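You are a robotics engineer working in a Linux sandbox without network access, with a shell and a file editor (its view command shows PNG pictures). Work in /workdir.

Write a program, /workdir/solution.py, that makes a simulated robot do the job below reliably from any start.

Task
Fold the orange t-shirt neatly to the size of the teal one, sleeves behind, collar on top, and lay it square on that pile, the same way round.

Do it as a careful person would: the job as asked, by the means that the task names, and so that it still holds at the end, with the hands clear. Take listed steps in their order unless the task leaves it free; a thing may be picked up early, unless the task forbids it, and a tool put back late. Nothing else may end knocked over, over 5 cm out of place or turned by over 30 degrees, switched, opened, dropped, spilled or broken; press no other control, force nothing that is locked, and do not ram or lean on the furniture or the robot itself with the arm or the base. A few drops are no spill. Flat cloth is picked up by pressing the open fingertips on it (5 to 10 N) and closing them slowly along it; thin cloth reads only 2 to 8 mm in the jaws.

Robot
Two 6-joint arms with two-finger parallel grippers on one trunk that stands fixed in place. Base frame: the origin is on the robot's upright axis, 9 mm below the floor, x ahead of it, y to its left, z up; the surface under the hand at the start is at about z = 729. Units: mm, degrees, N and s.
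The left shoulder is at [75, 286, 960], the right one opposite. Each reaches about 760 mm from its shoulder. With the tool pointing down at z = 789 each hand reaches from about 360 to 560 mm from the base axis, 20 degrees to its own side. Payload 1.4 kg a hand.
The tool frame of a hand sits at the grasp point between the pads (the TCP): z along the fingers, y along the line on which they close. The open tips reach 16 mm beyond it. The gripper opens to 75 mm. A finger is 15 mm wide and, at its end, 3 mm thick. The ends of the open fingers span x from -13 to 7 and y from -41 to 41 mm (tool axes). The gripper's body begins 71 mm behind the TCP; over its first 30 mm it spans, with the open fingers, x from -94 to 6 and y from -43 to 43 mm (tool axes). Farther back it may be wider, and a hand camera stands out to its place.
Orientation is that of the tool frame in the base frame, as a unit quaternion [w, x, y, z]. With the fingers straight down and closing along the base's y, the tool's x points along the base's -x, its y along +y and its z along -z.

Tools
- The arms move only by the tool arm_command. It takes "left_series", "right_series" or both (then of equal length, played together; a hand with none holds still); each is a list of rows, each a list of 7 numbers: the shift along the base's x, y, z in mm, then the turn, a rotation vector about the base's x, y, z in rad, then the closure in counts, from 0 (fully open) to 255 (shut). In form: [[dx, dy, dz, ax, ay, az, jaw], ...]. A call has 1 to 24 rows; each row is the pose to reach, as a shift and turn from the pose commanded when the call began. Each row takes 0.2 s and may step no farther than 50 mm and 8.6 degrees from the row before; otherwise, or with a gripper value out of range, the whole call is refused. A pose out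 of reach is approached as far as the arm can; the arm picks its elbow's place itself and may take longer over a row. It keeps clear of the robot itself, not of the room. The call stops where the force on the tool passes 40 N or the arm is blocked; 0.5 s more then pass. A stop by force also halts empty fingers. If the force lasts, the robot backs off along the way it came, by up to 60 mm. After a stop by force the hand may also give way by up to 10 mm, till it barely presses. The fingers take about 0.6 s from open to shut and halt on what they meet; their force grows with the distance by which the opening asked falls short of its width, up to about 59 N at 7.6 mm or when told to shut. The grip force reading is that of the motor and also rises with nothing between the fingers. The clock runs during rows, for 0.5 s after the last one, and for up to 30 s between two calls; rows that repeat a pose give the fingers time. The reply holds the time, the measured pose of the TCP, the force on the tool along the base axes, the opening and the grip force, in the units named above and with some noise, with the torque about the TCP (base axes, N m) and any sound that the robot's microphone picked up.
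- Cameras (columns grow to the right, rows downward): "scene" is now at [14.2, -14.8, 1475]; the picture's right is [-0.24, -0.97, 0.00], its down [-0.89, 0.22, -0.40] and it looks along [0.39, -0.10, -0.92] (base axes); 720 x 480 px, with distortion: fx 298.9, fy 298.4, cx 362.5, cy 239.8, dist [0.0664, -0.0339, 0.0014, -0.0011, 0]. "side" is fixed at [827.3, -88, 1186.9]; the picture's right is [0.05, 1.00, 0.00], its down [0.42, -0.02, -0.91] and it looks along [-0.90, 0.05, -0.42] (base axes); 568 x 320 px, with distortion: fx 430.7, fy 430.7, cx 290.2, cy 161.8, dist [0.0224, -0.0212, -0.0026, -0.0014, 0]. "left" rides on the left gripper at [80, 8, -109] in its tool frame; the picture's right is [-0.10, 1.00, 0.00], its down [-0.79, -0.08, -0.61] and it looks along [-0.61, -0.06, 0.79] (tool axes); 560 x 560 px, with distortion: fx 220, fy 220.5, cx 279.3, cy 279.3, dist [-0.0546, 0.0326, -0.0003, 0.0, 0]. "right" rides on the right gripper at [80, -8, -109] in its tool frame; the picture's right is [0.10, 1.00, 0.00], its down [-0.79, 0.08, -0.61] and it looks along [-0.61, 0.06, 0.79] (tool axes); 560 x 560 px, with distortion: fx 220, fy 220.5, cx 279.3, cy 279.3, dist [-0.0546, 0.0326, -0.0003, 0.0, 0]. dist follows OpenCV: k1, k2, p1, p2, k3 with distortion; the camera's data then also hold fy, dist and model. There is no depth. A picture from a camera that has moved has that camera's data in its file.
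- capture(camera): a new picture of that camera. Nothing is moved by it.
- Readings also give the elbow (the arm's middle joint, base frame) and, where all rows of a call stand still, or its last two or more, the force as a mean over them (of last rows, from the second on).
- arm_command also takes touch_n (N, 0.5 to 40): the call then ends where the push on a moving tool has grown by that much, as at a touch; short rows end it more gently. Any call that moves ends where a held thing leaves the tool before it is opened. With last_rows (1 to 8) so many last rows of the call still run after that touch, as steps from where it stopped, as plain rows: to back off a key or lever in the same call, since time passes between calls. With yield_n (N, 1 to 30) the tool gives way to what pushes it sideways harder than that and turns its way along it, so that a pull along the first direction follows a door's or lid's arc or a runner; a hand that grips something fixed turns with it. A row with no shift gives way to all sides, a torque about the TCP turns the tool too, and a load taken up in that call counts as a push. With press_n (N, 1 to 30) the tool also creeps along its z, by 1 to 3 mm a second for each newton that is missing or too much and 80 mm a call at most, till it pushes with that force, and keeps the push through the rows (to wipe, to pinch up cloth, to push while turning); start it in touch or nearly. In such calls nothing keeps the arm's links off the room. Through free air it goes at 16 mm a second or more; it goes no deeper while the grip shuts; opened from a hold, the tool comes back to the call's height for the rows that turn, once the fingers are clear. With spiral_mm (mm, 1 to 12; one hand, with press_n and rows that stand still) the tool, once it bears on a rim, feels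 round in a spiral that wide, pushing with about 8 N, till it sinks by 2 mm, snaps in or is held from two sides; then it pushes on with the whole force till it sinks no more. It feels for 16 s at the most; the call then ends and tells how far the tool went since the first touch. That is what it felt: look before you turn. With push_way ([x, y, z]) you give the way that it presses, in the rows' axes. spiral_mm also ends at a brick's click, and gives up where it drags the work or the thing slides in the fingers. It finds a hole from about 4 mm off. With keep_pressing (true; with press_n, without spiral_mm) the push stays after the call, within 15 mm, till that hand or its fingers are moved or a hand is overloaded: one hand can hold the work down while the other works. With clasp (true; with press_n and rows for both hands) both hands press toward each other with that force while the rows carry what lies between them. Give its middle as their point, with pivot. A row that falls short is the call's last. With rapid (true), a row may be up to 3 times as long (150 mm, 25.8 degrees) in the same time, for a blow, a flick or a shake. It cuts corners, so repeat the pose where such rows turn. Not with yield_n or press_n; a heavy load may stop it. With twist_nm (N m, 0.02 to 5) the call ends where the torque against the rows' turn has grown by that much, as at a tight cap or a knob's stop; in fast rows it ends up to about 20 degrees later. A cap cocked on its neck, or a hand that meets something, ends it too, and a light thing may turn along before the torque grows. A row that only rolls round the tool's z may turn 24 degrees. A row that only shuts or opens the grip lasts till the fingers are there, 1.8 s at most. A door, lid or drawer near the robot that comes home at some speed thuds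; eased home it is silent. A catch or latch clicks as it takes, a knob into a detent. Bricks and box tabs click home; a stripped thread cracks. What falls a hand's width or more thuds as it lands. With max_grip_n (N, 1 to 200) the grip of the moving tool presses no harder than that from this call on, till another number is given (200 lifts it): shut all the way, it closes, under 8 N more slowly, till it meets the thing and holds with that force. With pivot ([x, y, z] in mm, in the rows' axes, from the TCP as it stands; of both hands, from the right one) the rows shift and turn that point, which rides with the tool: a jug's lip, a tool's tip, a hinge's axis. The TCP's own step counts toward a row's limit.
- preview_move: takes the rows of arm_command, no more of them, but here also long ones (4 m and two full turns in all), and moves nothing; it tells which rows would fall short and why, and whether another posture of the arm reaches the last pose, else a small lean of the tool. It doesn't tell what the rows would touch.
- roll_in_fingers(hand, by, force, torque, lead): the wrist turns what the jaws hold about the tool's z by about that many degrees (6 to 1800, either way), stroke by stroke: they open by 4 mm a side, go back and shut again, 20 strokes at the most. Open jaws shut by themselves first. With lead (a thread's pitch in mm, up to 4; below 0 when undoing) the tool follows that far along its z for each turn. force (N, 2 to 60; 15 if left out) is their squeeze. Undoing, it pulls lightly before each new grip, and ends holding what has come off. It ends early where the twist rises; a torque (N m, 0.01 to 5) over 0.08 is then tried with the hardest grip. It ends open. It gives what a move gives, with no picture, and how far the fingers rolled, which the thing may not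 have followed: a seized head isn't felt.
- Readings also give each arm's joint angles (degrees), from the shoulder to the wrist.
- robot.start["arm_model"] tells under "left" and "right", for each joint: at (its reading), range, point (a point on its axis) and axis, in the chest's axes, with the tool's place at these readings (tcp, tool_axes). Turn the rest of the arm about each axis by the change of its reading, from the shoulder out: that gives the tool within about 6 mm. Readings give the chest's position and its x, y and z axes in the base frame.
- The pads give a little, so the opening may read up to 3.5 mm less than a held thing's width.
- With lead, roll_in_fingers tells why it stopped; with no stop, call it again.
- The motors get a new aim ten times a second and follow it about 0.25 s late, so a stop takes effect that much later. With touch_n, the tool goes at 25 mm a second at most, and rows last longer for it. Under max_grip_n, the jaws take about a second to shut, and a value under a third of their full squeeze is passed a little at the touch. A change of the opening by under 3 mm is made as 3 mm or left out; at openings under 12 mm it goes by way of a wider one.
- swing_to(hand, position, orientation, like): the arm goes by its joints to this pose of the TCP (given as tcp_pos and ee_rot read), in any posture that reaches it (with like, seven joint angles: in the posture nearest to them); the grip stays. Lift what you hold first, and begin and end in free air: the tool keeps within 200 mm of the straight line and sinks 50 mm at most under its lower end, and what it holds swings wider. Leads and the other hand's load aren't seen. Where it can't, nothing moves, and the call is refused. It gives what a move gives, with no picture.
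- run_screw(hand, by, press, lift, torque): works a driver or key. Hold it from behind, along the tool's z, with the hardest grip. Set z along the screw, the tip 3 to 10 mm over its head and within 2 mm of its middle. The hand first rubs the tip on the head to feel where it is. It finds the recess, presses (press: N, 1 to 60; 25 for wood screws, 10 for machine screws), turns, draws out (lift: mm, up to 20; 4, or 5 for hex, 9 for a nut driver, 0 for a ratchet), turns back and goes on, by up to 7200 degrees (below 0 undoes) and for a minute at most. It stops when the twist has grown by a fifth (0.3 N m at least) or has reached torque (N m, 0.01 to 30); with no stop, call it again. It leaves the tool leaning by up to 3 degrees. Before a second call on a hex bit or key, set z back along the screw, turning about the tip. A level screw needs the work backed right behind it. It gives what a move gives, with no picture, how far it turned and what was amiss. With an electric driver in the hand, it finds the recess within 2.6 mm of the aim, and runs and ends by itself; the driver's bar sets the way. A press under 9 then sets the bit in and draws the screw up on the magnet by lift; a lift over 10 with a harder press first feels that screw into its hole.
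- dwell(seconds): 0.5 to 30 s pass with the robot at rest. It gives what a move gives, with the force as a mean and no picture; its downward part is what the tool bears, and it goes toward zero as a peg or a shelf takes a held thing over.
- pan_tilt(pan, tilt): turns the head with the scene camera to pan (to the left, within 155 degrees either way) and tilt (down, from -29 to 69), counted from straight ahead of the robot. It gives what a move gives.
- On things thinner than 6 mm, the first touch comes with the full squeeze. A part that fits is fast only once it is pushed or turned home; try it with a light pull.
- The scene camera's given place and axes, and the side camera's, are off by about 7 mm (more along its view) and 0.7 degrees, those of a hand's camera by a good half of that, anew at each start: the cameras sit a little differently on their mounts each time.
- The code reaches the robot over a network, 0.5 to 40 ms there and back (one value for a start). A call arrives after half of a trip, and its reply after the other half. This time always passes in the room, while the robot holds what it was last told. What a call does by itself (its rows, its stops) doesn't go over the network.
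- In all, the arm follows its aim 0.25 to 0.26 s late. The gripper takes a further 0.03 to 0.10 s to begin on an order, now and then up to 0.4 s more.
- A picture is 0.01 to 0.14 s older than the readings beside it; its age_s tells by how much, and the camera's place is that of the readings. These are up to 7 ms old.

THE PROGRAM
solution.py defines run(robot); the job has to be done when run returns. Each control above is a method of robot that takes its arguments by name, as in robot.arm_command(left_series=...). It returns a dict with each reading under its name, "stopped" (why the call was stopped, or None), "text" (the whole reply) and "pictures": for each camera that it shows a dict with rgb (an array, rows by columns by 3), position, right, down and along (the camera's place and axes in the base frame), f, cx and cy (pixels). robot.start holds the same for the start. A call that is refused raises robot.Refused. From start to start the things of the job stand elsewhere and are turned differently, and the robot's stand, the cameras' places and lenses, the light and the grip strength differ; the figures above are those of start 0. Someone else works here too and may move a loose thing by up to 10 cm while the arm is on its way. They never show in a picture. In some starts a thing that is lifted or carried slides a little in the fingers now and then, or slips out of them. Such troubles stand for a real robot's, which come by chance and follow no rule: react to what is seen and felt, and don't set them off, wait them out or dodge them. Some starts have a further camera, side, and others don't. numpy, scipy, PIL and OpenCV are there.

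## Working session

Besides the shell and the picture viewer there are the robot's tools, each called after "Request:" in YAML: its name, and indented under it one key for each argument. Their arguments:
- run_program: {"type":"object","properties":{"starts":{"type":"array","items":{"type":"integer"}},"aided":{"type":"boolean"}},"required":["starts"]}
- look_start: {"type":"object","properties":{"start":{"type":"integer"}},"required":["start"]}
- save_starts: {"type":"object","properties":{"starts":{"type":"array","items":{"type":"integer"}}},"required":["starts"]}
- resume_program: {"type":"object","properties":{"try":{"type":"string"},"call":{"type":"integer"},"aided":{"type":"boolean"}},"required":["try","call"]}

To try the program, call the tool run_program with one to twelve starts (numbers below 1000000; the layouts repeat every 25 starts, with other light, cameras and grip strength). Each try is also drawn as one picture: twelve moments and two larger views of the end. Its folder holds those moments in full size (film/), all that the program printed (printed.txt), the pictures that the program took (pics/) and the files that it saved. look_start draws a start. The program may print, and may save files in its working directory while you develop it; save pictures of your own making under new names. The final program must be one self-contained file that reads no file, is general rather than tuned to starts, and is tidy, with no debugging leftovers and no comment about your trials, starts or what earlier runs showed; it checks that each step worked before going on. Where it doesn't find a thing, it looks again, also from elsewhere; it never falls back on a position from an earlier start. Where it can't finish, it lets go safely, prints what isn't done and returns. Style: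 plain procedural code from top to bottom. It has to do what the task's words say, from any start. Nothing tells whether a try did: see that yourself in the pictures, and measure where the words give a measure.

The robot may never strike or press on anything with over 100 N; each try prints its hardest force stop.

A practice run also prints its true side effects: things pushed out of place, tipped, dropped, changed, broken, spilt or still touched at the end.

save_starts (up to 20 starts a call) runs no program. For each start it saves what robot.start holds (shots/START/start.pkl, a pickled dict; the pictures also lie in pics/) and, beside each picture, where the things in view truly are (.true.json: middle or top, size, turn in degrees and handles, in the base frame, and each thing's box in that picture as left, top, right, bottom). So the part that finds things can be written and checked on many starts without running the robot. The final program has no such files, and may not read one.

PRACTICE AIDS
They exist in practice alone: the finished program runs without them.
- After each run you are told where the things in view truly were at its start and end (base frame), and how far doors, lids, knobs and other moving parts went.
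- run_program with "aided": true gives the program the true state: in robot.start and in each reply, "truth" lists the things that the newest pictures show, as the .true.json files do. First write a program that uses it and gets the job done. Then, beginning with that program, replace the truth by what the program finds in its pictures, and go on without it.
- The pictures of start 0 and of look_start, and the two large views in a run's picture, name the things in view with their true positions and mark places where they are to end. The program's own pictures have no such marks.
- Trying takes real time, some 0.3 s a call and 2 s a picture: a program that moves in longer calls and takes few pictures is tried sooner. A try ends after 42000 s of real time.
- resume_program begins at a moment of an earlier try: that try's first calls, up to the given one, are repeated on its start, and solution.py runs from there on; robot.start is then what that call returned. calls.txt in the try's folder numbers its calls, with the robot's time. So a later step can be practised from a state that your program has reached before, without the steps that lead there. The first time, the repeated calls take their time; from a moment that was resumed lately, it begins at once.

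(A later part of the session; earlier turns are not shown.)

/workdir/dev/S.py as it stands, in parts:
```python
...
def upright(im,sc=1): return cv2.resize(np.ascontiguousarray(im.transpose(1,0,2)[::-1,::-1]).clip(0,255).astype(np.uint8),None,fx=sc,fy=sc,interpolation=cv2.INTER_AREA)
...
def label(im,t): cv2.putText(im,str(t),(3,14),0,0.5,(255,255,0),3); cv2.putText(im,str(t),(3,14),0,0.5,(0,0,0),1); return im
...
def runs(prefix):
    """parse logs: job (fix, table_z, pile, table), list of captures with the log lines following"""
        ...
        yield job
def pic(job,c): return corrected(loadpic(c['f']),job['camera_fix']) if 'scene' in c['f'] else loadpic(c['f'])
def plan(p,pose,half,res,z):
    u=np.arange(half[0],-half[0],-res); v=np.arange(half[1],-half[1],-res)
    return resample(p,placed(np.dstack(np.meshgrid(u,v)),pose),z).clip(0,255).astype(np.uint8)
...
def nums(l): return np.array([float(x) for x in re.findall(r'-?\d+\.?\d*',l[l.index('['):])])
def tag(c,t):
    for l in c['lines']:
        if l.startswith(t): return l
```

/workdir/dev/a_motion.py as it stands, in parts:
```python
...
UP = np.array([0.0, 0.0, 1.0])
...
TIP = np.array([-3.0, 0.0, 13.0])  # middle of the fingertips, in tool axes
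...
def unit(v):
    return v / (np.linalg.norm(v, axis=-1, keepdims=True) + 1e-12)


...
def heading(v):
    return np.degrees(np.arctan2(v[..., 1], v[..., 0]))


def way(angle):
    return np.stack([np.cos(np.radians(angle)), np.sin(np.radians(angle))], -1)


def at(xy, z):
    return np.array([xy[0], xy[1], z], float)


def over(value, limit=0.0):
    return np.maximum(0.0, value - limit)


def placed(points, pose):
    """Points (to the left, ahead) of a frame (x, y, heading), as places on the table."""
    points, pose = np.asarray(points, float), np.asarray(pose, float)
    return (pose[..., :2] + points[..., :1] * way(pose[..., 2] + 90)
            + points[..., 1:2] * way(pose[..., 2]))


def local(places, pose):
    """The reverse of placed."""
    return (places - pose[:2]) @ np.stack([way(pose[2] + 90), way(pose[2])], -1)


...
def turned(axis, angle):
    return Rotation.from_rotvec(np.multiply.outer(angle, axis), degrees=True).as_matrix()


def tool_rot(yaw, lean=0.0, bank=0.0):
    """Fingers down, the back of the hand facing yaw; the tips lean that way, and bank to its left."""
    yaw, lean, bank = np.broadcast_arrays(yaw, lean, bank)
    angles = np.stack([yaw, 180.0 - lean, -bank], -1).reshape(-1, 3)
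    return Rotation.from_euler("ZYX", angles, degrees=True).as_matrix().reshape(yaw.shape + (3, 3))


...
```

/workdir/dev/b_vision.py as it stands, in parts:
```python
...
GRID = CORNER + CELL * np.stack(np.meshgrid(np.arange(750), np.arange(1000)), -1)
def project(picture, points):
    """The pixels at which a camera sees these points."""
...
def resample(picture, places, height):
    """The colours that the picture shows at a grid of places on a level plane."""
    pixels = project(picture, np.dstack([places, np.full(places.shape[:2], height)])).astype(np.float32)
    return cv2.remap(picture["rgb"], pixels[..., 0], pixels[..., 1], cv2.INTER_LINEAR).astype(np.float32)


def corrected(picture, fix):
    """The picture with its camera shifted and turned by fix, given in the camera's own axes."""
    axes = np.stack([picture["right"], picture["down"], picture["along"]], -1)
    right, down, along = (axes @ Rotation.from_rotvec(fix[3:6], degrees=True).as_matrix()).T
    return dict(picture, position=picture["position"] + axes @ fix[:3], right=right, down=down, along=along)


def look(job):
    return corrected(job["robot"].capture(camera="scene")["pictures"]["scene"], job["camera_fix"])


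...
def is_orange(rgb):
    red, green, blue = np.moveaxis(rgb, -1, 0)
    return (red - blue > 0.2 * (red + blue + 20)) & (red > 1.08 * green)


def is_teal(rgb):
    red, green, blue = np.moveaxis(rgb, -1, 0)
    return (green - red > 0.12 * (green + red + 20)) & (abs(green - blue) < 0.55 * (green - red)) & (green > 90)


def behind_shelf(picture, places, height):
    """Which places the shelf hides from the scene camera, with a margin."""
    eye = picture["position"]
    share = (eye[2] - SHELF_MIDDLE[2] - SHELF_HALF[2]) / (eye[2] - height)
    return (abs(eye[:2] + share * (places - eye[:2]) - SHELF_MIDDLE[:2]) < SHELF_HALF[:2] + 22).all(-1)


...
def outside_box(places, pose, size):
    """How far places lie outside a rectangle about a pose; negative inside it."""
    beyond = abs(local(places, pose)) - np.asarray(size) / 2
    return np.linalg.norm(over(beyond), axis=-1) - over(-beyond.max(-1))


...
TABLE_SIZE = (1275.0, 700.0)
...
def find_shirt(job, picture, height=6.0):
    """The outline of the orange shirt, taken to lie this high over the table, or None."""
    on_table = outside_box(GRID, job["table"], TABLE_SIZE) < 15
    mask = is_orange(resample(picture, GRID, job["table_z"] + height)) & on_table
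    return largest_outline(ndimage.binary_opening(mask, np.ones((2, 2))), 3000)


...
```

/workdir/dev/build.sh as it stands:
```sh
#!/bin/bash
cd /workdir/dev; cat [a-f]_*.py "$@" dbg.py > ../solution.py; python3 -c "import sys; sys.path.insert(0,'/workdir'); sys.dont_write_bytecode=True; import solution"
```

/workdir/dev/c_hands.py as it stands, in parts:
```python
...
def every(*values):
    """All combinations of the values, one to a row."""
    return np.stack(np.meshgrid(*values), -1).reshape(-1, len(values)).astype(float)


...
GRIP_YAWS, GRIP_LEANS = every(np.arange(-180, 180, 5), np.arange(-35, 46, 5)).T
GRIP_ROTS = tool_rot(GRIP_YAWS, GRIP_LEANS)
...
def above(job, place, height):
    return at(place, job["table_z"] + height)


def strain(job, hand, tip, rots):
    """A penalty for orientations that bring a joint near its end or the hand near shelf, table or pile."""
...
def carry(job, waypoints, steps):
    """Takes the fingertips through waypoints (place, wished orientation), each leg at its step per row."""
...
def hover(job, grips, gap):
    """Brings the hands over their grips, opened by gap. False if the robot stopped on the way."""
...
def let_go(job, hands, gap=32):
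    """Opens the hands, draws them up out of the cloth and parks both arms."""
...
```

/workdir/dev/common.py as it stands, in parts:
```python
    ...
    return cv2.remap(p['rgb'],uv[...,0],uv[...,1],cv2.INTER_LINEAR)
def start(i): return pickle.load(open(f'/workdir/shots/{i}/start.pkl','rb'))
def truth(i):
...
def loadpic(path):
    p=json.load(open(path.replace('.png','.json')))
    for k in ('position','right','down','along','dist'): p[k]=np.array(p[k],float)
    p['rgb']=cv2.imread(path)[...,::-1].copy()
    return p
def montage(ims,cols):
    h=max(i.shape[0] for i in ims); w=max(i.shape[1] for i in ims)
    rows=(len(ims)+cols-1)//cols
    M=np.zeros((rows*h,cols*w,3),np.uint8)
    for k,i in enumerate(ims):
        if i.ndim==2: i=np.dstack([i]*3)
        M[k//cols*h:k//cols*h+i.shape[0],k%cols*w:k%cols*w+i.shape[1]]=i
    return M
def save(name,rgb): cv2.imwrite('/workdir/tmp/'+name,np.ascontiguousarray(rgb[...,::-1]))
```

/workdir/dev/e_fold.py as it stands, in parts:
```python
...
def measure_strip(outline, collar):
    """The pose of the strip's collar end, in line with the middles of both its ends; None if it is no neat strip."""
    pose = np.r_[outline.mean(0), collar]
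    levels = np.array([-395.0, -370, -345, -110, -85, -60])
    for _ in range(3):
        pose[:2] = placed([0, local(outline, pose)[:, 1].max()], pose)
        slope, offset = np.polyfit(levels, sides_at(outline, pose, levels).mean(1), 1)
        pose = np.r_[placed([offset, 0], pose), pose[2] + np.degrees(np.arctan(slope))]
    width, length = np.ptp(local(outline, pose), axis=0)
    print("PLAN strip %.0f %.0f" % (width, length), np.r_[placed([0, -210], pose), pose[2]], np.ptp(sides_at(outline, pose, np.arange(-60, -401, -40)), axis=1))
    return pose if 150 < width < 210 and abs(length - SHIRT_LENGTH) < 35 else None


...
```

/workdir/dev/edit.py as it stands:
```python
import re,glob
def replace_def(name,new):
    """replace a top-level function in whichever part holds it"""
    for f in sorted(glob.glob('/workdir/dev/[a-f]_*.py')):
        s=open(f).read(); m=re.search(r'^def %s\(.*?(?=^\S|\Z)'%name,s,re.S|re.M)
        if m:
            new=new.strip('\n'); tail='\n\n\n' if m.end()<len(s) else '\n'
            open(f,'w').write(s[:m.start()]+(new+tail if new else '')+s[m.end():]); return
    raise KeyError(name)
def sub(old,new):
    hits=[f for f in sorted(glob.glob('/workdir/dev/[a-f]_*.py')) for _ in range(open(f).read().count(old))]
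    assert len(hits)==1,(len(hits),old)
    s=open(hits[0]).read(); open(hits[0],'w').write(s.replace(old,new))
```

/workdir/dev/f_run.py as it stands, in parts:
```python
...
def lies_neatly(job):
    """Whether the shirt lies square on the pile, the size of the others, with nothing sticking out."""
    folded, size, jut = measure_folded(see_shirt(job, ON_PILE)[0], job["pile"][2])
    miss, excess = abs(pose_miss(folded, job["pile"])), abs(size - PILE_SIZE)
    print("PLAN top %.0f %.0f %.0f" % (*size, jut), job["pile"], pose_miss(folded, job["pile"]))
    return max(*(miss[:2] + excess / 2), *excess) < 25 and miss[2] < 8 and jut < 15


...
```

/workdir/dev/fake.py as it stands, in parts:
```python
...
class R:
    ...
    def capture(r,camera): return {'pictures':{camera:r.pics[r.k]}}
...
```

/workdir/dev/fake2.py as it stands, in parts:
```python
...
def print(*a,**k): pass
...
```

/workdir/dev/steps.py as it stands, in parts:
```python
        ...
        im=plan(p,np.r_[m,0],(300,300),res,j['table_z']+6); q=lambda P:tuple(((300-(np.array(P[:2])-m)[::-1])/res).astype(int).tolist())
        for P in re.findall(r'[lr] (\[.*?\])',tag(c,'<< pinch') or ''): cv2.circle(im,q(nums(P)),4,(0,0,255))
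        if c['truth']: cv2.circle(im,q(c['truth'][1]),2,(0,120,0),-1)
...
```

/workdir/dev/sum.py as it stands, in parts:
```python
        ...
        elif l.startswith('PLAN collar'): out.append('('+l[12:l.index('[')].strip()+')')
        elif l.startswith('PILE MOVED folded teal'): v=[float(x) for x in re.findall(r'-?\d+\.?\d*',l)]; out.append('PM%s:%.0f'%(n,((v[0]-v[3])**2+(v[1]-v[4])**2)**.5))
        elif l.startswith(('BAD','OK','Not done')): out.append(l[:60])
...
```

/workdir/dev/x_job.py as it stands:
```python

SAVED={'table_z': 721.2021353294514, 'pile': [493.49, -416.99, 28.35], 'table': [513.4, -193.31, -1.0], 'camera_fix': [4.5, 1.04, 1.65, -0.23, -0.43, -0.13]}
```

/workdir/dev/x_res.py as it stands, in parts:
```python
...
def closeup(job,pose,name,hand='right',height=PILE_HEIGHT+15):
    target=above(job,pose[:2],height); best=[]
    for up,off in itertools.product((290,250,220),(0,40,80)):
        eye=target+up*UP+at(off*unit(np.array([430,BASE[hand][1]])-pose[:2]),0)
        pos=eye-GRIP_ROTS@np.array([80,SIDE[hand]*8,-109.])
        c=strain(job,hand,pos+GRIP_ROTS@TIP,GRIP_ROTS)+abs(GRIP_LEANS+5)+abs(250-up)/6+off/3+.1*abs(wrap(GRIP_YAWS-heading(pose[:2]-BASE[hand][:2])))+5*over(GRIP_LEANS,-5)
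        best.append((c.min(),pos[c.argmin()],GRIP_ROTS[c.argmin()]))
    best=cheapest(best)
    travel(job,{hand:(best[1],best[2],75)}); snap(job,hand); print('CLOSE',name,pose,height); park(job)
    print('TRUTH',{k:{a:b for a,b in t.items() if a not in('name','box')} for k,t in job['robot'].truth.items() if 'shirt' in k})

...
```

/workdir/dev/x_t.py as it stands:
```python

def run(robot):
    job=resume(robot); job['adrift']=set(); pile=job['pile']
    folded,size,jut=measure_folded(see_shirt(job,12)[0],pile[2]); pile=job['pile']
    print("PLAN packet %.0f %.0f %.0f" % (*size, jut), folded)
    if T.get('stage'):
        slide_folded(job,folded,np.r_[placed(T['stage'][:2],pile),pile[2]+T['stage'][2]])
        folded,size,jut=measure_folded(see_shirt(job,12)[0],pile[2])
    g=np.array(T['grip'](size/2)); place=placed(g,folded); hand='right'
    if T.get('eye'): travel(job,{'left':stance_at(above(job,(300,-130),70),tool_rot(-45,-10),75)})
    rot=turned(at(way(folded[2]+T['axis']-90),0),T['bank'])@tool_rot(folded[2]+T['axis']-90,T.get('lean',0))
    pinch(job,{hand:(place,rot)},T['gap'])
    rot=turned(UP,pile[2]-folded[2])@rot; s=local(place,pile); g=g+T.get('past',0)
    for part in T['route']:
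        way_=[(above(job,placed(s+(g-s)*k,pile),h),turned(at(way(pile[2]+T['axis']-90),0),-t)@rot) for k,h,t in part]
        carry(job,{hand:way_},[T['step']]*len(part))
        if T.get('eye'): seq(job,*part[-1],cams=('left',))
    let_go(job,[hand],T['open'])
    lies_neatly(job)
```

```bash
cd /workdir/dev; cat > tr.py <<'E'
"""tr.py RUNS: left-camera sequence + top + closeup"""
from S import *
ims=[]
for r in sys.argv[1].split(','):
  for j in runs(r):
    for c in j['caps']:
        l=tag(c,'SEQ')
        if l and len(sys.argv)>2:
            p=pic(j,c); u,v=project(p,[above(j,placed([60,50],j['pile']),50)])[0].astype(int); im=p['rgb'][max(v-90,0):,max(u-125,0):][:180,:250]
            ims.append(label(cv2.resize(im,(375,270)),l[4:]))
        for t in('PLAN top','CLOSE T'):
            l=tag(c,t)
            if l:
                im=plan(pic(j,c),nums(l)[:3],(150,150),300/270,j['table_z']+57)[:270,:270].copy(); cv2.rectangle(im,(135-85,135-103),(135+85,135+103),(0,0,255)); ims.append(label(im,r+l[4:l.index('[')]))
        for l in c['lines']:
            if l.startswith(('PILE MOVED folded teal','PLAN top','<< pinch')) or '!!' in l: print(r,re.sub(r'(\d\d)\.\d+',r'\1',l)[:150])
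save('m.png',montage(ims,4 if len(sys.argv)>2 else 6))
E
python3 tr.py 046 1; grep TRUTH ../runs/046*/log.txt
```

```text
046 #2 t211 arm_c n16 | l [481 196 921] F[ 1 -1  0] w74 !! left hand out of reach, approached as far as the arm can: row 10 (row 10: joint 4 at its end (1
046 << pinch r [ 526. -231.] yaw16 lean0 True
046 PLAN top 214 209 6 [ 493 -416   28] [-9.32  6.44 -0.79]
TRUTH {'orange t-shirt': {'centre': [486.0, -423.0, 777.0], 'corners': [[455.0, -541.0, 781.0], [611.0, -461.0, 769.0], [544.0, -300.0, 776.0], [373.0, -376.0, 778.0]], 'top_z': 803.0, 'own_corners': [[585.0, -357.0, 764.0], [593.0, -397.0, 774.0], [494.0, -430.0, 770.0], [436.0, -428.0, 775.0]], 'lies_open': 0.27, 'neck': [586.0, -383.0, 776.0]}, 'folded teal t-shirt': {'centre': [489.0, -416.0, 753.0], 'size': [189.0, 229.0, 21.0], 'yaw': -63.0, 'tilt': 0, 'foot_top_z': [742.0, 763.0]}, 'folded blue t-shirt': {'centre': [486.0, -417.0, 732.0], 'size': [189.0, 229.0, 21.0], 'yaw': -65.0, 'tilt': 0, 'foot_top_z': [719.0, 744.0]}}
```

View /workdir/tmp/m.png

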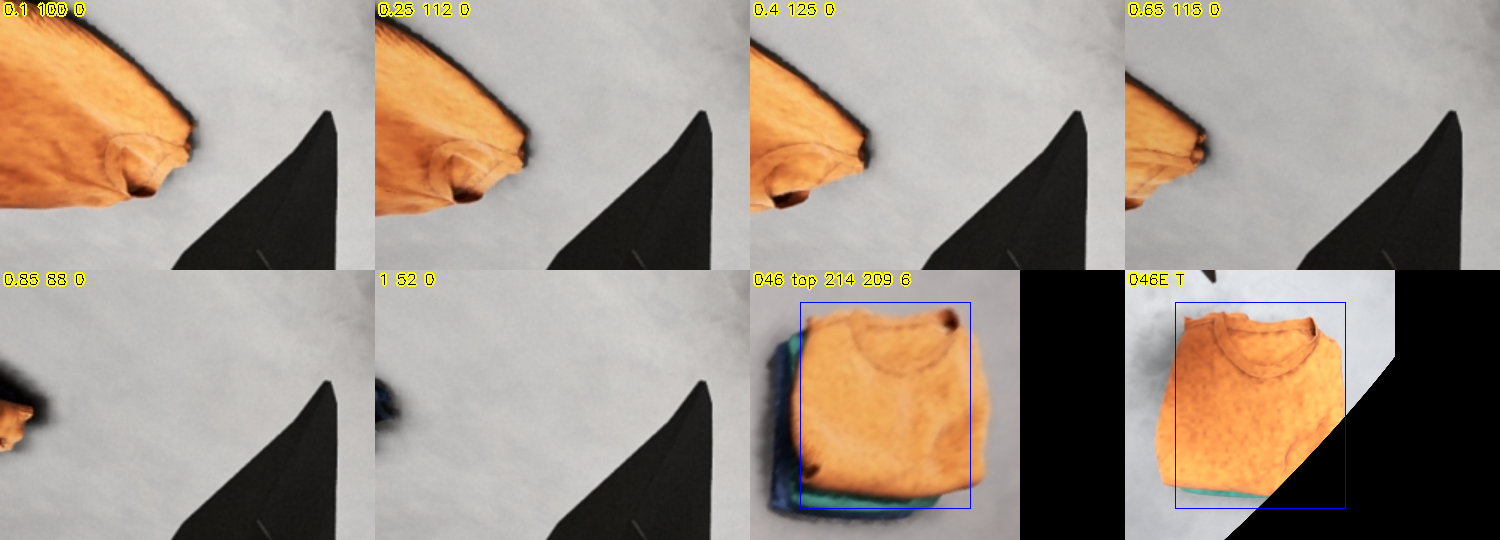

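```bash
cd /workdir/dev && python3 - <<'E'
from S import *
for r in ('037','045'):
  for j in runs(r):
    o=[]
    for c in j['caps']:
        for t in('PLAN S1','PLAN strip','PLAN packet','PLAN top'):
            l=tag(c,t)
            if l and c['truth']:
                p=nums(l)[:3]; o.append(t[5:7]+'%.0f'%(c['truth'][3]-j['table_z']))
                if t=='PLAN packet' and o[-2][0]=='s': o.append(str(local(np.array(c['truth'][0][:2]+[c['truth'][1]])[:,:2],p).round().astype(int).tolist()).replace(' ',''))
    if o: print(j['n'],*o)
E
cat ../start0/pics/000_scene.true.json 2>/dev/null | head -c 600; ls ../shots | head -3
```

```text
0 S137 st42 st39 pa57 [[13,61],[-38,71],[-21,48]] pa60
4 S128 st37 st37 pa57 [[-17,81],[4,71],[8,44]] pa44
7 S136 st49 st44 pa48 [[61,98],[7,87],[5,63]] pa48
8 S128 st32 st32 pa45 [[-2,97],[-40,93],[-14,73]] pa47
20 S131 st32 st32 pa57 [[32,100],[30,81],[-23,20]] pa50
21 S134 st34 st37 pa45 [[53,89],[-18,94],[-19,66]] pa43 pa44
101 S131 st32 st29 pa38 [[45,91],[-75,100],[-19,83]] pa39 to94
105 S142 st45 st39 pa48 [[-91,0],[-93,-51],[-95,8]] pa48
109 S126 st25 st25 st25 pa43 [[8,66],[-43,106],[-15,92]] pa42 to84
113 S131 st42 st33 st34 pa47 [[12,90],[-21,93],[-6,89]] pa45 to109
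114 S142 st42 st41 pa49 [[28,71],[-34,93],[-7,91]] pa48 pa48 to81
116 S131 st30 st30 pa46 [[30,105],[-8,78],[2,93]] pa41 to80
122 S132 st38 st36 pa39 [[20,100],[-15,88],[8,98]] pa38 to80
124 S135 st47 st45 st46 st46 pa73 [[31,70],[-67,94],[-31,52]] pa68 to89
0
1
10
```

```bash
cd /workdir/dev && python3 - <<'E'
from S import *
exec(open('x_job.py').read()); job={k:np.array(v) for k,v in SAVED.items()}
tg=above(job,placed([80,0],job['pile']),50); best=[]
for x,y,h in every([260,300,340],range(-240,0,40),[50,90,130,170]):
    tip=above(job,(x,y),h); eye=tip-GRIP_ROTS@TIP+GRIP_ROTS@[80,8,-109]; d=unit(tg-eye); a=np.degrees(np.arccos((d*(GRIP_ROTS@unit(np.array([-.8,0,.6])))).sum(-1)))
    c=strain(job,'left',tip,GRIP_ROTS)+3*over(a,20)+np.linalg.norm(tg-eye,axis=-1)/5; k=c.argmin(); best.append((c[k],x,y,h,GRIP_YAWS[k],GRIP_LEANS[k],a[k]))
print(np.array(sorted(best)[:3]))
E
```

```text
[[  55.9  340.  -240.    50.   -80.    30.    19.5]
 [  59.7  340.  -240.    90.   -70.    30.    18.6]
 [  61.5  300.  -240.    50.   -70.    25.    19.6]]
```

```bash
cd /workdir/dev && sed -i "s/(300,-130),70),tool_rot(-45,-10)/(310,-150),70),tool_rot(-60,20)/" x_t.py && cat >> x_t.py <<'E'
    if T.get('pat'):
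        rot=tool_rot(pile[2]); hover(job,{hand:(placed(T['pat'][0],pile),rot)},75)
        carry(job,{hand:[(above(job,placed(p,pile),h),rot) for p in T['pat'] for h in (100,60,40,40,100)]},[40,20,8,8,25]*len(T['pat'])); let_go(job,[hand],75)
        lies_neatly(job)
E
cat > x_v.py <<'E'

T=dict(eye=1,grip=lambda h:(18-h[0],-62),axis=75,bank=10,gap=56,step=20,open=50,route=[[(.02,50,0),(.08,125,0)],[(.2,145,0)],[(.4,145,0)],[(.65,125,0)],[(.85,92,0),(1,66,0),(1,52,0)]],pat=[(45,-75),(-45,-75),(0,-85)])
E
sed -i "s/abs(GRIP_LEANS+5)+abs(250-up)/abs(GRIP_LEANS+25)+abs(250-up)/" x_res.py; ./build.sh x_job.py x_res.py x_t.py x_v.py
```

```text
(no output)
```

Request:
resume_program:
  try: "045_start122"
  call: 114
  aided: true

```text
start 122: the program ran to its end; ended at 255 s after 34 calls; force stops 0; side effects: none; picture: runs/047_start122/film.png
truly, at the start (base frame, mm): orange t-shirt middle [414.0, -101.0, 752.0], its own corners (two of the hem, then the upper outer ends) [[377.0, -99.0, 723.0], [416.0, -125.0, 723.0], [442.0, -188.0, 723.0], [420.0, -6.0, 723.0]], the middle of its top edge [478.0, -93.0, 723.0], 21% lying open; folded teal t-shirt middle [489.0, -416.0, 753.0], turned -63.0 degrees; folded blue t-shirt middle [486.0, -417.0, 732.0], turned -65.0 degrees
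truly, at the end (base frame, mm): orange t-shirt middle [478.0, -408.0, 775.0], its own corners (two of the hem, then the upper outer ends) [[567.0, -318.0, 763.0], [577.0, -344.0, 774.0], [494.0, -414.0, 772.0], [431.0, -420.0, 773.0]], the middle of its top edge [571.0, -369.0, 778.0], 29% lying open; folded teal t-shirt middle [489.0, -416.0, 753.0], turned -63.0 degrees; folded blue t-shirt middle [486.0, -417.0, 732.0], turned -65.0 degrees
```

```bash
cd /workdir/dev; python3 tr.py 047 1; grep -o "'corners.*'own" ../runs/047*/log.txt
```

```text
047 #5 t215 arm_c n5 | r [ 524 -229  754] F[-10  -2   2] w55 !! right hand out of reach, approached as far as the arm can: row 2 (row 2: the arm would mee
047 << pinch r [ 523. -233.] yaw16 lean0 True
047 PLAN top 215 220 7 [ 493 -416   28] [9.7  9.99 8.85]
047 PLAN top 214 224 8 [ 493 -416   28] [13  6.41  7.95]
'corners': [[461.0, -534.0, 788.0], [618.0, -381.0, 765.0], [517.0, -271.0, 758.0], [360.0, -380.0, 780.0]], 'top_z': 806.0, 'own
'corners': [[458.0, -535.0, 779.0], [618.0, -381.0, 765.0], [517.0, -271.0, 758.0], [354.0, -383.0, 781.0]], 'top_z': 798.0, 'own
```

View /workdir/tmp/m.png

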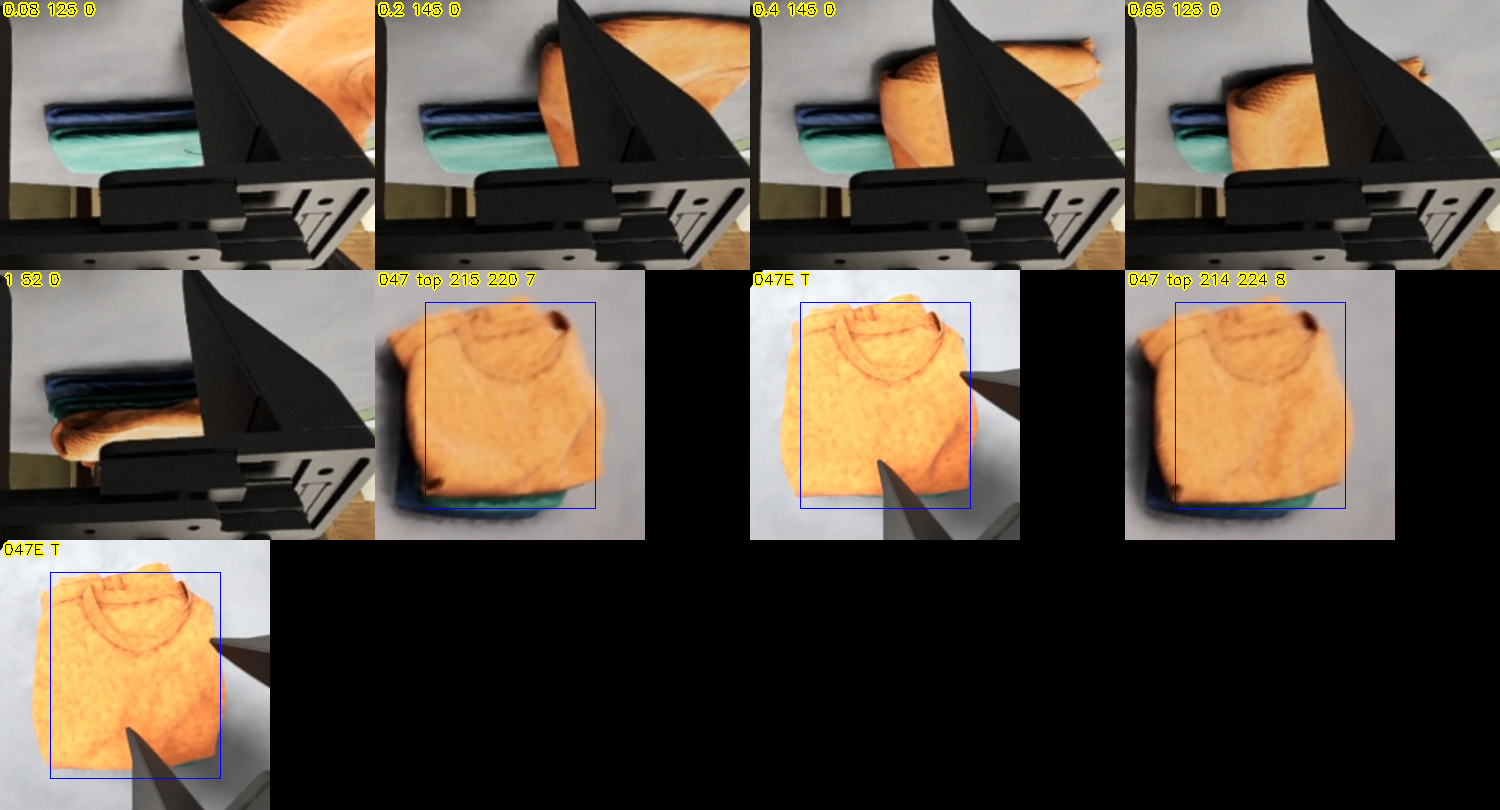

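```bash
cd /workdir/dev && grep -B1 "<< pinch" ../runs/04[67]*/log.txt | grep -o "r \[.*w.*[0-9]$"; for n in 101 109 113 116 124; do grep -A5 ">> draw_onto" ../runs/045_start$n/log.txt | tail -2 | cut -d'|' -f2 | tr '\n' ' '; echo; done; cat > x_v.py <<'E'

T=dict(grip=lambda h:(18-h[0],-58),axis=75,bank=10,gap=56,step=9,open=50,route=[[(.03,50,0),(.14,100,0),(.35,112,0),(.6,106,0),(.85,84,0),(1,64,0),(1,52,0)]],pat=[(45,-80),(-45,-80),(15,-80),(-15,-80)])
E
./build.sh x_job.py x_res.py x_t.py x_v.py
```

```text
r [ 524 -219  744] F[-3  1  8] w6.1
r [ 523 -229  755] F[-4 -1  1] w3.4
 r [ 421 -188  746] F[-2  0  6] w6.8 << pinch r [ 415. -189.] yaw-40 lean-34 True 
 r [ 441 -128  740] F[-1  1  6] w6.0 << pinch r [ 432. -129.] yaw-60 lean-34 True 
 r [ 309 -200  756] F[ 0  0 10] w4.9 << pinch r [ 309. -200.] yaw-25 lean-30 True 
 l [714 148 756] F[-1  0  2] w7.2 << pinch l [719. 148.] yaw-5 lean43 True 
 r [ 427 -278  735] F[ 4 -1  6] w6.5 << pinch r [ 423. -279.] yaw-45 lean-29 True 
```

Request:
resume_program:
  try: "045_start122"
  call: 114
  aided: true

```text
start 122: the program ran to its end; ended at 256 s after 24 calls; force stops 0; side effects: none; picture: runs/048_start122/film.png
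truly, at the start (base frame, mm): orange t-shirt middle [414.0, -101.0, 752.0], its own corners (two of the hem, then the upper outer ends) [[377.0, -99.0, 723.0], [416.0, -125.0, 723.0], [442.0, -188.0, 723.0], [420.0, -6.0, 723.0]], the middle of its top edge [478.0, -93.0, 723.0], 21% lying open; folded teal t-shirt middle [489.0, -416.0, 753.0], turned -63.0 degrees; folded blue t-shirt middle [486.0, -417.0, 732.0], turned -65.0 degrees
truly, at the end (base frame, mm): orange t-shirt middle [481.0, -428.0, 775.0], its own corners (two of the hem, then the upper outer ends) [[583.0, -365.0, 765.0], [588.0, -403.0, 773.0], [489.0, -437.0, 769.0], [431.0, -434.0, 772.0]], the middle of its top edge [581.0, -386.0, 776.0], 28% lying open; folded teal t-shirt middle [489.0, -416.0, 753.0], turned -63.0 degrees; folded blue t-shirt middle [486.0, -417.0, 732.0], turned -65.0 degrees
```

```bash
cd /workdir/dev && cat > x_v.py <<'E'

T=dict(grip=lambda h:(18-h[0],-58),axis=75,bank=10,gap=56,step=14,open=50,route=[[(.03,50,10),(.14,105,35),(.35,120,45),(.6,112,45),(.85,88,40),(1,68,25),(1,54,10)]])
E
./build.sh x_job.py x_res.py x_t.py x_v.py
```

```text
(no output)
```

Request:
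resume_program:
  try: "045_start122"
  call: 114
  aided: true

```text
start 122: the program ran to its end; ended at 237 s after 14 calls; force stops 0; side effects: none; picture: runs/049_start122/film.png
truly, at the start (base frame, mm): orange t-shirt middle [414.0, -101.0, 752.0], its own corners (two of the hem, then the upper outer ends) [[377.0, -99.0, 723.0], [416.0, -125.0, 723.0], [442.0, -188.0, 723.0], [420.0, -6.0, 723.0]], the middle of its top edge [478.0, -93.0, 723.0], 21% lying open; folded teal t-shirt middle [489.0, -416.0, 753.0], turned -63.0 degrees; folded blue t-shirt middle [486.0, -417.0, 732.0], turned -65.0 degrees
truly, at the end (base frame, mm): orange t-shirt middle [483.0, -433.0, 777.0], its own corners (two of the hem, then the upper outer ends) [[581.0, -370.0, 763.0], [586.0, -403.0, 772.0], [491.0, -445.0, 774.0], [432.0, -440.0, 774.0]], the middle of its top edge [580.0, -386.0, 775.0], 27% lying open; folded teal t-shirt middle [487.0, -433.0, 753.0], turned -63.0 degrees; folded blue t-shirt middle [485.0, -424.0, 732.0], turned -66.0 degrees
```

```bash
cd /workdir/dev; python3 tr.py 048,049; grep -ho "'corners.*'own" ../runs/04[89]*/log.txt; python3 -c "
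from S import *
print((turned(at(way(-15),0),10)@tool_rot(-15))[:,2])"; python3 tr.py 048,049 >/dev/null
```

```text
048 << pinch r [ 526. -231.] yaw16 lean0 True
048 PLAN top 212 211 6 [ 493 -416   28] [-11   1.06  -1.8 ]
048 PLAN top 213 217 6 [ 493 -416   28] [-7.7  -2.6  -2.21]
049 << pinch r [ 526. -231.] yaw16 lean0 True
049 PILE MOVED folded teal t-shirt [489, -416, 753] [487, -432, 753] -63 -64
049 PLAN top 218 210 5 [ 493 -416   28] [-13  -1.55  -0.1 ]
'corners': [[450.0, -546.0, 781.0], [607.0, -465.0, 770.0], [540.0, -305.0, 776.0], [370.0, -380.0, 780.0]], 'top_z': 804.0, 'own
'corners': [[444.0, -549.0, 774.0], [606.0, -463.0, 772.0], [540.0, -305.0, 776.0], [364.0, -381.0, 780.0]], 'top_z': 797.0, 'own
'corners': [[450.0, -552.0, 784.0], [607.0, -463.0, 770.0], [537.0, -308.0, 772.0], [370.0, -385.0, 778.0]], 'top_z': 804.0, 'own
[ 0.   0.2 -1. ]
```

View /workdir/tmp/m.png

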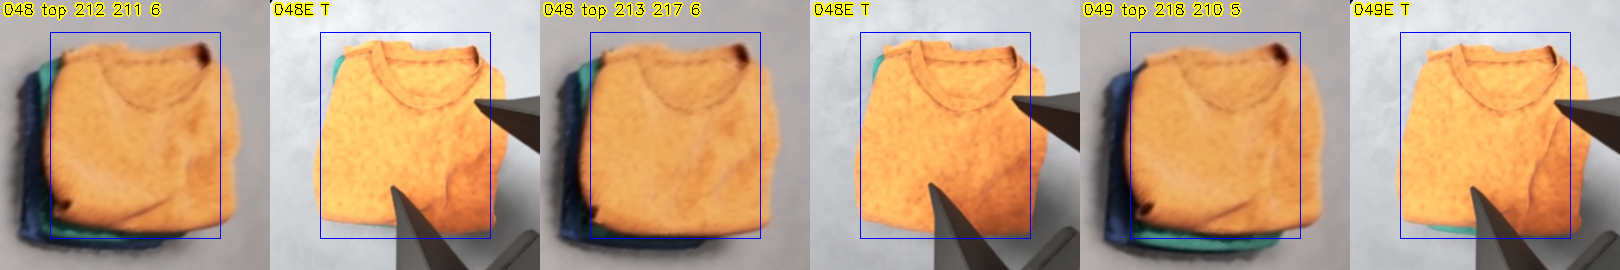

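```bash
cd /workdir/dev
cat > t3.py <<'E'
from S import *
ims=[]; D=[]
for j in runs('045'):
    last={}
    for k,c in enumerate(j['caps']):
        if tag(c,'<< hanging_length') and k+1<len(j['caps']) and tag(j['caps'][k+1],'STEP') and tag(j['caps'][k-1],'>> lay_open'):
            p=pic(j,c); a,b=last['l']-13*UP,last['r']-13*UP; m=(a+b)/2; d=unit(a-b)
            held=[l for l in c['lines'] if l.count('| ')==2 and float(l.split(' w')[1].split()[0])<15][-1]; e=[nums(x)[:3] for x in held.split('|')[1:]]
            pose=np.r_[(e[0]+e[1])[:2]/2,heading(e[0]-e[1])-90]
            D.append((j['n'],p,a,b,local(find_shirt(j,pic(j,j['caps'][k+1])),pose)))
            px=project(p,m+np.arange(300,-300,-5.)[None,:,None]*d-np.arange(-30,520,5.)[:,None,None]*UP).astype(np.float32)
            im=cv2.remap(p['rgb'],px[...,0],px[...,1],cv2.INTER_LINEAR); o=D[-1][-1]
            cv2.polylines(im,[np.c_[(300-o[:,0])/5,(30-o[:,1])/5].astype(np.int32)],True,(0,0,255)); ims.append(label(im,j['n']))
        for l in c['lines']:
            for h,x in re.findall(r'\| ([lr]) (\[.*?\])',l): last[h]=nums(x)
pickle.dump(D,open('/tmp/hang.pkl','wb')); save('m.png',montage(ims,12))
E
python3 t3.py
```

```text
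(no output)
```

View /workdir/tmp/m.png

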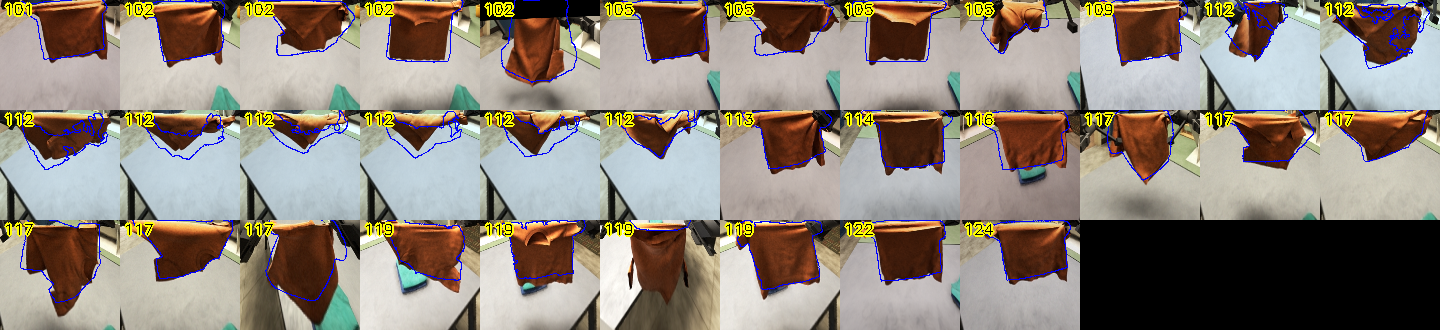

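```bash
cd /workdir/dev && ls ../shots | wc -l; cat > t4.py <<'E'
from S import *
for r in ('037','045'):
  for j in runs(r):
    c=j['steps'][1]; p=pic(j,c); v=resample(p,GRID,j['table_z']+6); on=(outside_box(GRID,j['table'],TABLE_SIZE)<-30)&~behind_shelf(p,GRID,j['table_z'])&v.any(-1)
    t=np.median(v[on],0); m=ndimage.binary_erosion(on&(v[...,0]-v[...,2]-(t[0]-t[2])>40),iterations=3); R,G,B=v[m].T
    print(j['n'],t,np.median(v[m],0),np.percentile((R-B)/(R+B+20),[2,50]).round(2).tolist(),np.percentile(R/G,[2,50]).round(2).tolist())
E
python3 t4.py | sed -E 's/([0-9]\.[0-9]{2})[0-9]+/\1/g'
```

```text
28
0 [175. 171. 171.] [218. 163.  90.] [0.31, 0.39] [1.25, 1.34]
1 [238. 224. 235.] [254. 213. 130.] [0.21, 0.31] [1.11, 1.19]
2 [222. 211. 197.] [249. 202. 117.] [0.25, 0.34] [1.16, 1.23]
4 [209. 206. 205.] [238. 200. 128.] [0.22, 0.28] [1.14, 1.19]
7 [220. 209. 208.] [254. 199. 119.] [0.26, 0.35] [1.2, 1.28]
8 [226. 217. 213.] [254. 206. 112.] [0.27, 0.37] [1.16, 1.23]
12 [190. 187. 192.] [227. 177. 104.] [0.24, 0.35] [1.2, 1.28]
15 [183. 179. 176.] [224. 170.  91.] [0.33, 0.4] [1.24, 1.32]
17 [189. 181. 189.] [232. 153.  89.] [0.27, 0.42] [1.31, 1.52]
19 [229. 229. 235.] [253. 198. 114.] [0.21, 0.36] [1.09, 1.28]
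20 [188. 185. 186.] [240. 177.  98.] [0.32, 0.4] [1.26, 1.36]
21 [186. 186. 184.] [247. 173.  91.] [0.35, 0.44] [1.33, 1.43]
101 [187. 173. 170.] [231. 163.  86.] [0.34, 0.43] [1.32, 1.42]
102 [203. 195. 185.] [254. 184.  94.] [0.36, 0.43] [1.28, 1.38]
105 [187. 176. 170.] [237. 168.  87.] [0.36, 0.44] [1.32, 1.41]
109 [197. 199. 206.] [249. 188. 108.] [0.26, 0.37] [1.22, 1.32]
112 [201. 218. 228.] [229. 200. 124.] [0.15, 0.28] [1.05, 1.14]
113 [183. 169. 163.] [242. 156.  80.] [0.38, 0.48] [1.42, 1.56]
114 [179. 178. 180.] [236. 170.  93.] [0.33, 0.41] [1.32, 1.39]
116 [165. 147. 140.] [217. 143.  73.] [0.4, 0.47] [1.43, 1.52]
117 [195. 189. 174.] [248. 173.  85.] [0.33, 0.46] [1.28, 1.44]
119 [232. 229. 222.] [254. 205. 114.] [0.2, 0.36] [1.07, 1.23]
122 [182. 174. 172.] [239. 166.  89.] [0.35, 0.43] [1.34, 1.44]
124 [178. 172. 171.] [229. 163.  88.] [0.33, 0.42] [1.32, 1.41]
```

Request:
save_starts:
  starts: [200,201,202,203,204,205,206,207,208,209,210,211,212,213,214,215,216,217,218,219]

```text
shots/200: start.pkl, pics/000_scene.true.json, pics/000_right.true.json, pics/000_left.true.json, pics/000_side.true.json
shots/201: start.pkl, pics/000_scene.true.json, pics/000_right.true.json, pics/000_left.true.json, pics/000_side.true.json
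shots/202: start.pkl, pics/000_scene.true.json, pics/000_right.true.json, pics/000_left.true.json, pics/000_side.true.json
shots/203: start.pkl, pics/000_scene.true.json, pics/000_right.true.json, pics/000_left.true.json, pics/000_side.true.json
shots/204: start.pkl, pics/000_scene.true.json, pics/000_right.true.json, pics/000_left.true.json, pics/000_side.true.json
shots/205: start.pkl, pics/000_scene.true.json, pics/000_right.true.json, pics/000_left.true.json, pics/000_side.true.json
shots/206: start.pkl, pics/000_scene.true.json, pics/000_right.true.json, pics/000_left.true.json, pics/000_side.true.json
shots/207: start.pkl, pics/000_scene.true.json, pics/000_right.true.json, pics/000_left.true.json, pics/000_side.true.json
shots/208: start.pkl, pics/000_scene.true.json, pics/000_right.true.json, pics/000_left.true.json, pics/000_side.true.json
shots/209: start.pkl, pics/000_scene.true.json, pics/000_right.true.json, pics/000_left.true.json, pics/000_side.true.json
shots/210: start.pkl, pics/000_scene.true.json, pics/000_right.true.json, pics/000_left.true.json, pics/000_side.true.json
shots/211: start.pkl, pics/000_scene.true.json, pics/000_right.true.json, pics/000_left.true.json, pics/000_side.true.json
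shots/212: start.pkl, pics/000_scene.true.json, pics/000_right.true.json, pics/000_left.true.json, pics/000_side.true.json
shots/213: start.pkl, pics/000_scene.true.json, pics/000_right.true.json, pics/000_left.true.json, pics/000_side.true.json
shots/214: start.pkl, pics/000_scene.true.json, pics/000_right.true.json, pics/000_left.true.json, pics/000_side.true.json
shots/215: start.pkl, pics/000_scene.true.json, pics/000_right.true.json, pics/000_left.true.json, pics/000_side.true.json
shots/216: start.pkl, pics/000_scene.true.json, pics/000_right.true.json, pics/000_left.true.json, pics/000_side.true.json
shots/217: start.pkl, pics/000_scene.true.json, pics/000_right.true.json, pics/000_left.true.json, pics/000_side.true.json
shots/218: start.pkl, pics/000_scene.true.json, pics/000_right.true.json, pics/000_left.true.json, pics/000_side.true.json
shots/219: start.pkl, pics/000_scene.true.json, pics/000_right.true.json, pics/000_left.true.json, pics/000_side.true.json
```

Request:
save_starts:
  starts: [220,221,222,223,224,225,226,227,228,229,230,231,232,233,234,235,236,237,238,239]

```text
shots/220: start.pkl, pics/000_scene.true.json, pics/000_right.true.json, pics/000_left.true.json, pics/000_side.true.json
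shots/221: start.pkl, pics/000_scene.true.json, pics/000_right.true.json, pics/000_left.true.json, pics/000_side.true.json
shots/222: start.pkl, pics/000_scene.true.json, pics/000_right.true.json, pics/000_left.true.json, pics/000_side.true.json
shots/223: start.pkl, pics/000_scene.true.json, pics/000_right.true.json, pics/000_left.true.json, pics/000_side.true.json
shots/224: start.pkl, pics/000_scene.true.json, pics/000_right.true.json, pics/000_left.true.json, pics/000_side.true.json
shots/225: start.pkl, pics/000_scene.true.json, pics/000_right.true.json, pics/000_left.true.json, pics/000_side.true.json
shots/226: start.pkl, pics/000_scene.true.json, pics/000_right.true.json, pics/000_left.true.json, pics/000_side.true.json
shots/227: start.pkl, pics/000_scene.true.json, pics/000_right.true.json, pics/000_left.true.json, pics/000_side.true.json
shots/228: start.pkl, pics/000_scene.true.json, pics/000_right.true.json, pics/000_left.true.json, pics/000_side.true.json
shots/229: start.pkl, pics/000_scene.true.json, pics/000_right.true.json, pics/000_left.true.json, pics/000_side.true.json
shots/230: start.pkl, pics/000_scene.true.json, pics/000_right.true.json, pics/000_left.true.json, pics/000_side.true.json
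shots/231: start.pkl, pics/000_scene.true.json, pics/000_right.true.json, pics/000_left.true.json, pics/000_side.true.json
shots/232: start.pkl, pics/000_scene.true.json, pics/000_right.true.json, pics/000_left.true.json, pics/000_side.true.json
shots/233: start.pkl, pics/000_scene.true.json, pics/000_right.true.json, pics/000_left.true.json, pics/000_side.true.json
shots/234: start.pkl, pics/000_scene.true.json, pics/000_right.true.json, pics/000_left.true.json, pics/000_side.true.json
shots/235: start.pkl, pics/000_scene.true.json, pics/000_right.true.json, pics/000_left.true.json, pics/000_side.true.json
shots/236: start.pkl, pics/000_scene.true.json, pics/000_right.true.json, pics/000_left.true.json, pics/000_side.true.json
shots/237: start.pkl, pics/000_scene.true.json, pics/000_right.true.json, pics/000_left.true.json, pics/000_side.true.json
shots/238: start.pkl, pics/000_scene.true.json, pics/000_right.true.json, pics/000_left.true.json, pics/000_side.true.json
shots/239: start.pkl, pics/000_scene.true.json, pics/000_right.true.json, pics/000_left.true.json, pics/000_side.true.json
```

```bash
cd /workdir/dev && python3 - <<'E'
from edit import *
replace_def('look','''
def balanced(picture):
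    """The picture without its colour cast, judged by the grey table ahead of the robot."""
    colours = resample(picture, every(np.arange(300, 800, 10), np.arange(-400, 400, 10))[None], 720)[0]
    grey = np.median(colours[np.ptp(colours, axis=1) < 0.3 * (colours.max(1) - 50)], 0)
    return dict(picture, rgb=(picture["rgb"] * (grey.mean() / grey)).astype(np.float32))


def look(job):
    return balanced(corrected(job["robot"].capture(camera="scene")["pictures"]["scene"], job["camera_fix"]))
''')
sub('(red - blue > 0.2 * (red + blue + 20)) & (red > 1.08 * green)','(red - blue > np.minimum(0.2 * (red + blue + 20), 68)) & (red > 1.03 * green)')
s=open('S.py').read(); open('S.py','w').write(s.replace("return corrected(loadpic(c['f']),job['camera_fix']) if","return balanced(corrected(loadpic(c['f']),job['camera_fix'])) if"))
E
cat > t5.py <<'E'
from S import *
T={}; ims=[]
for d in sorted(glob.glob('/workdir/shots/*'),key=lambda d:int(d.split('/')[-1])):
    n=int(d.split('/')[-1]); t={}
    for f in glob.glob(d+'/pics/*.true.json'):
        x=json.load(open(f)); x=x if isinstance(x,list) else x.get('things',x)
        for o in x: t[o['name']]=o
    o=t.get('orange t-shirt'); T[n]=o and o['centre'][:2]
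    if n>=200:
        if T[n] and T[n%25] and np.linalg.norm(np.subtract(T[n],T[n%25]))>30: print(n,T[n],T[n%25],[(x['centre'],x['yaw']+90) for k,x in t.items() if 'teal' in k])
        p0=pickle.load(open(d+'/start.pkl','rb'))['pictures']['scene']; p=balanced(p0)
        v=resample(p,GRID[250:750:4,150:480:4],725); im=v.copy(); im[is_orange(v)]=(255,0,0); im[is_teal(v)]=(0,0,255); ims.append(label(upright(im),n))
save('m.png',montage(ims,10))
E
python3 t5.py
```

```text
208 [375.0, 40.0] [364.0, -25.0] [([491.0, -379.0, 752.0], 15.0)]
235 [317.0, -71.0] [382.0, -192.0] [([477.0, -297.0, 759.0], -10.0)]
```

View /workdir/tmp/m.png

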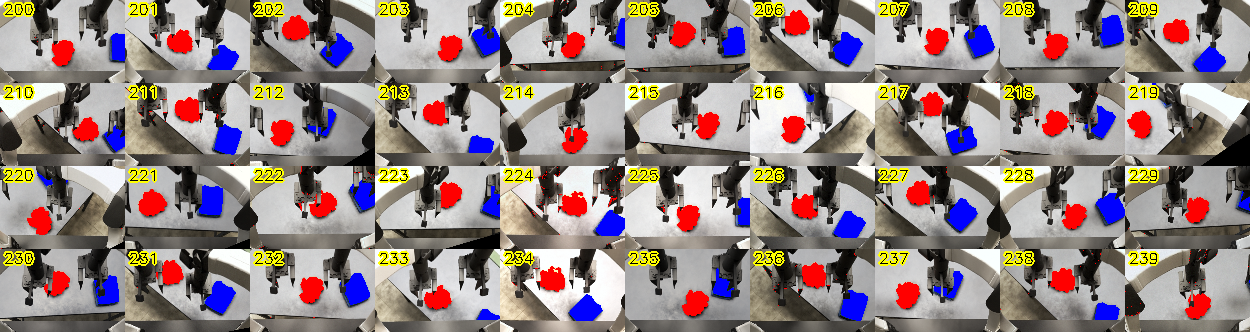

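```bash
cd /workdir/dev && python3 - <<'E'
from S import *
ims=[]
for n in (224,234):
    p0=pickle.load(open(f'/workdir/shots/{n}/start.pkl','rb'))['pictures']['scene']; p=balanced(p0)
    G=GRID[330:620,200:420]; v=resample(p,G,735); v0=resample(p0,G,735); print(np.median(v0.reshape(-1,3),0),np.median(v.reshape(-1,3),0))
    m=ndimage.binary_closing(is_orange(v),iterations=8)&~is_orange(v); print(np.percentile(v0[m],[10,50,90],axis=0).tolist())
    d=v[...,0]-v[...,2]
    ims+=[upright(v0),upright(np.dstack([d*2]*3))]
save('m.png',montage(ims,4))
E
```

```text
[226. 198. 168.] [213.7 196.2 180. ]
[[24.0, 19.0, 13.0], [38.0, 29.0, 21.0], [255.0, 240.0, 156.10000000000014]]
[232. 220. 202.] [230.9 220.2 202.6]
[[32.0, 27.0, 22.0], [254.0, 247.0, 178.0], [255.0, 254.0, 201.0]]
```

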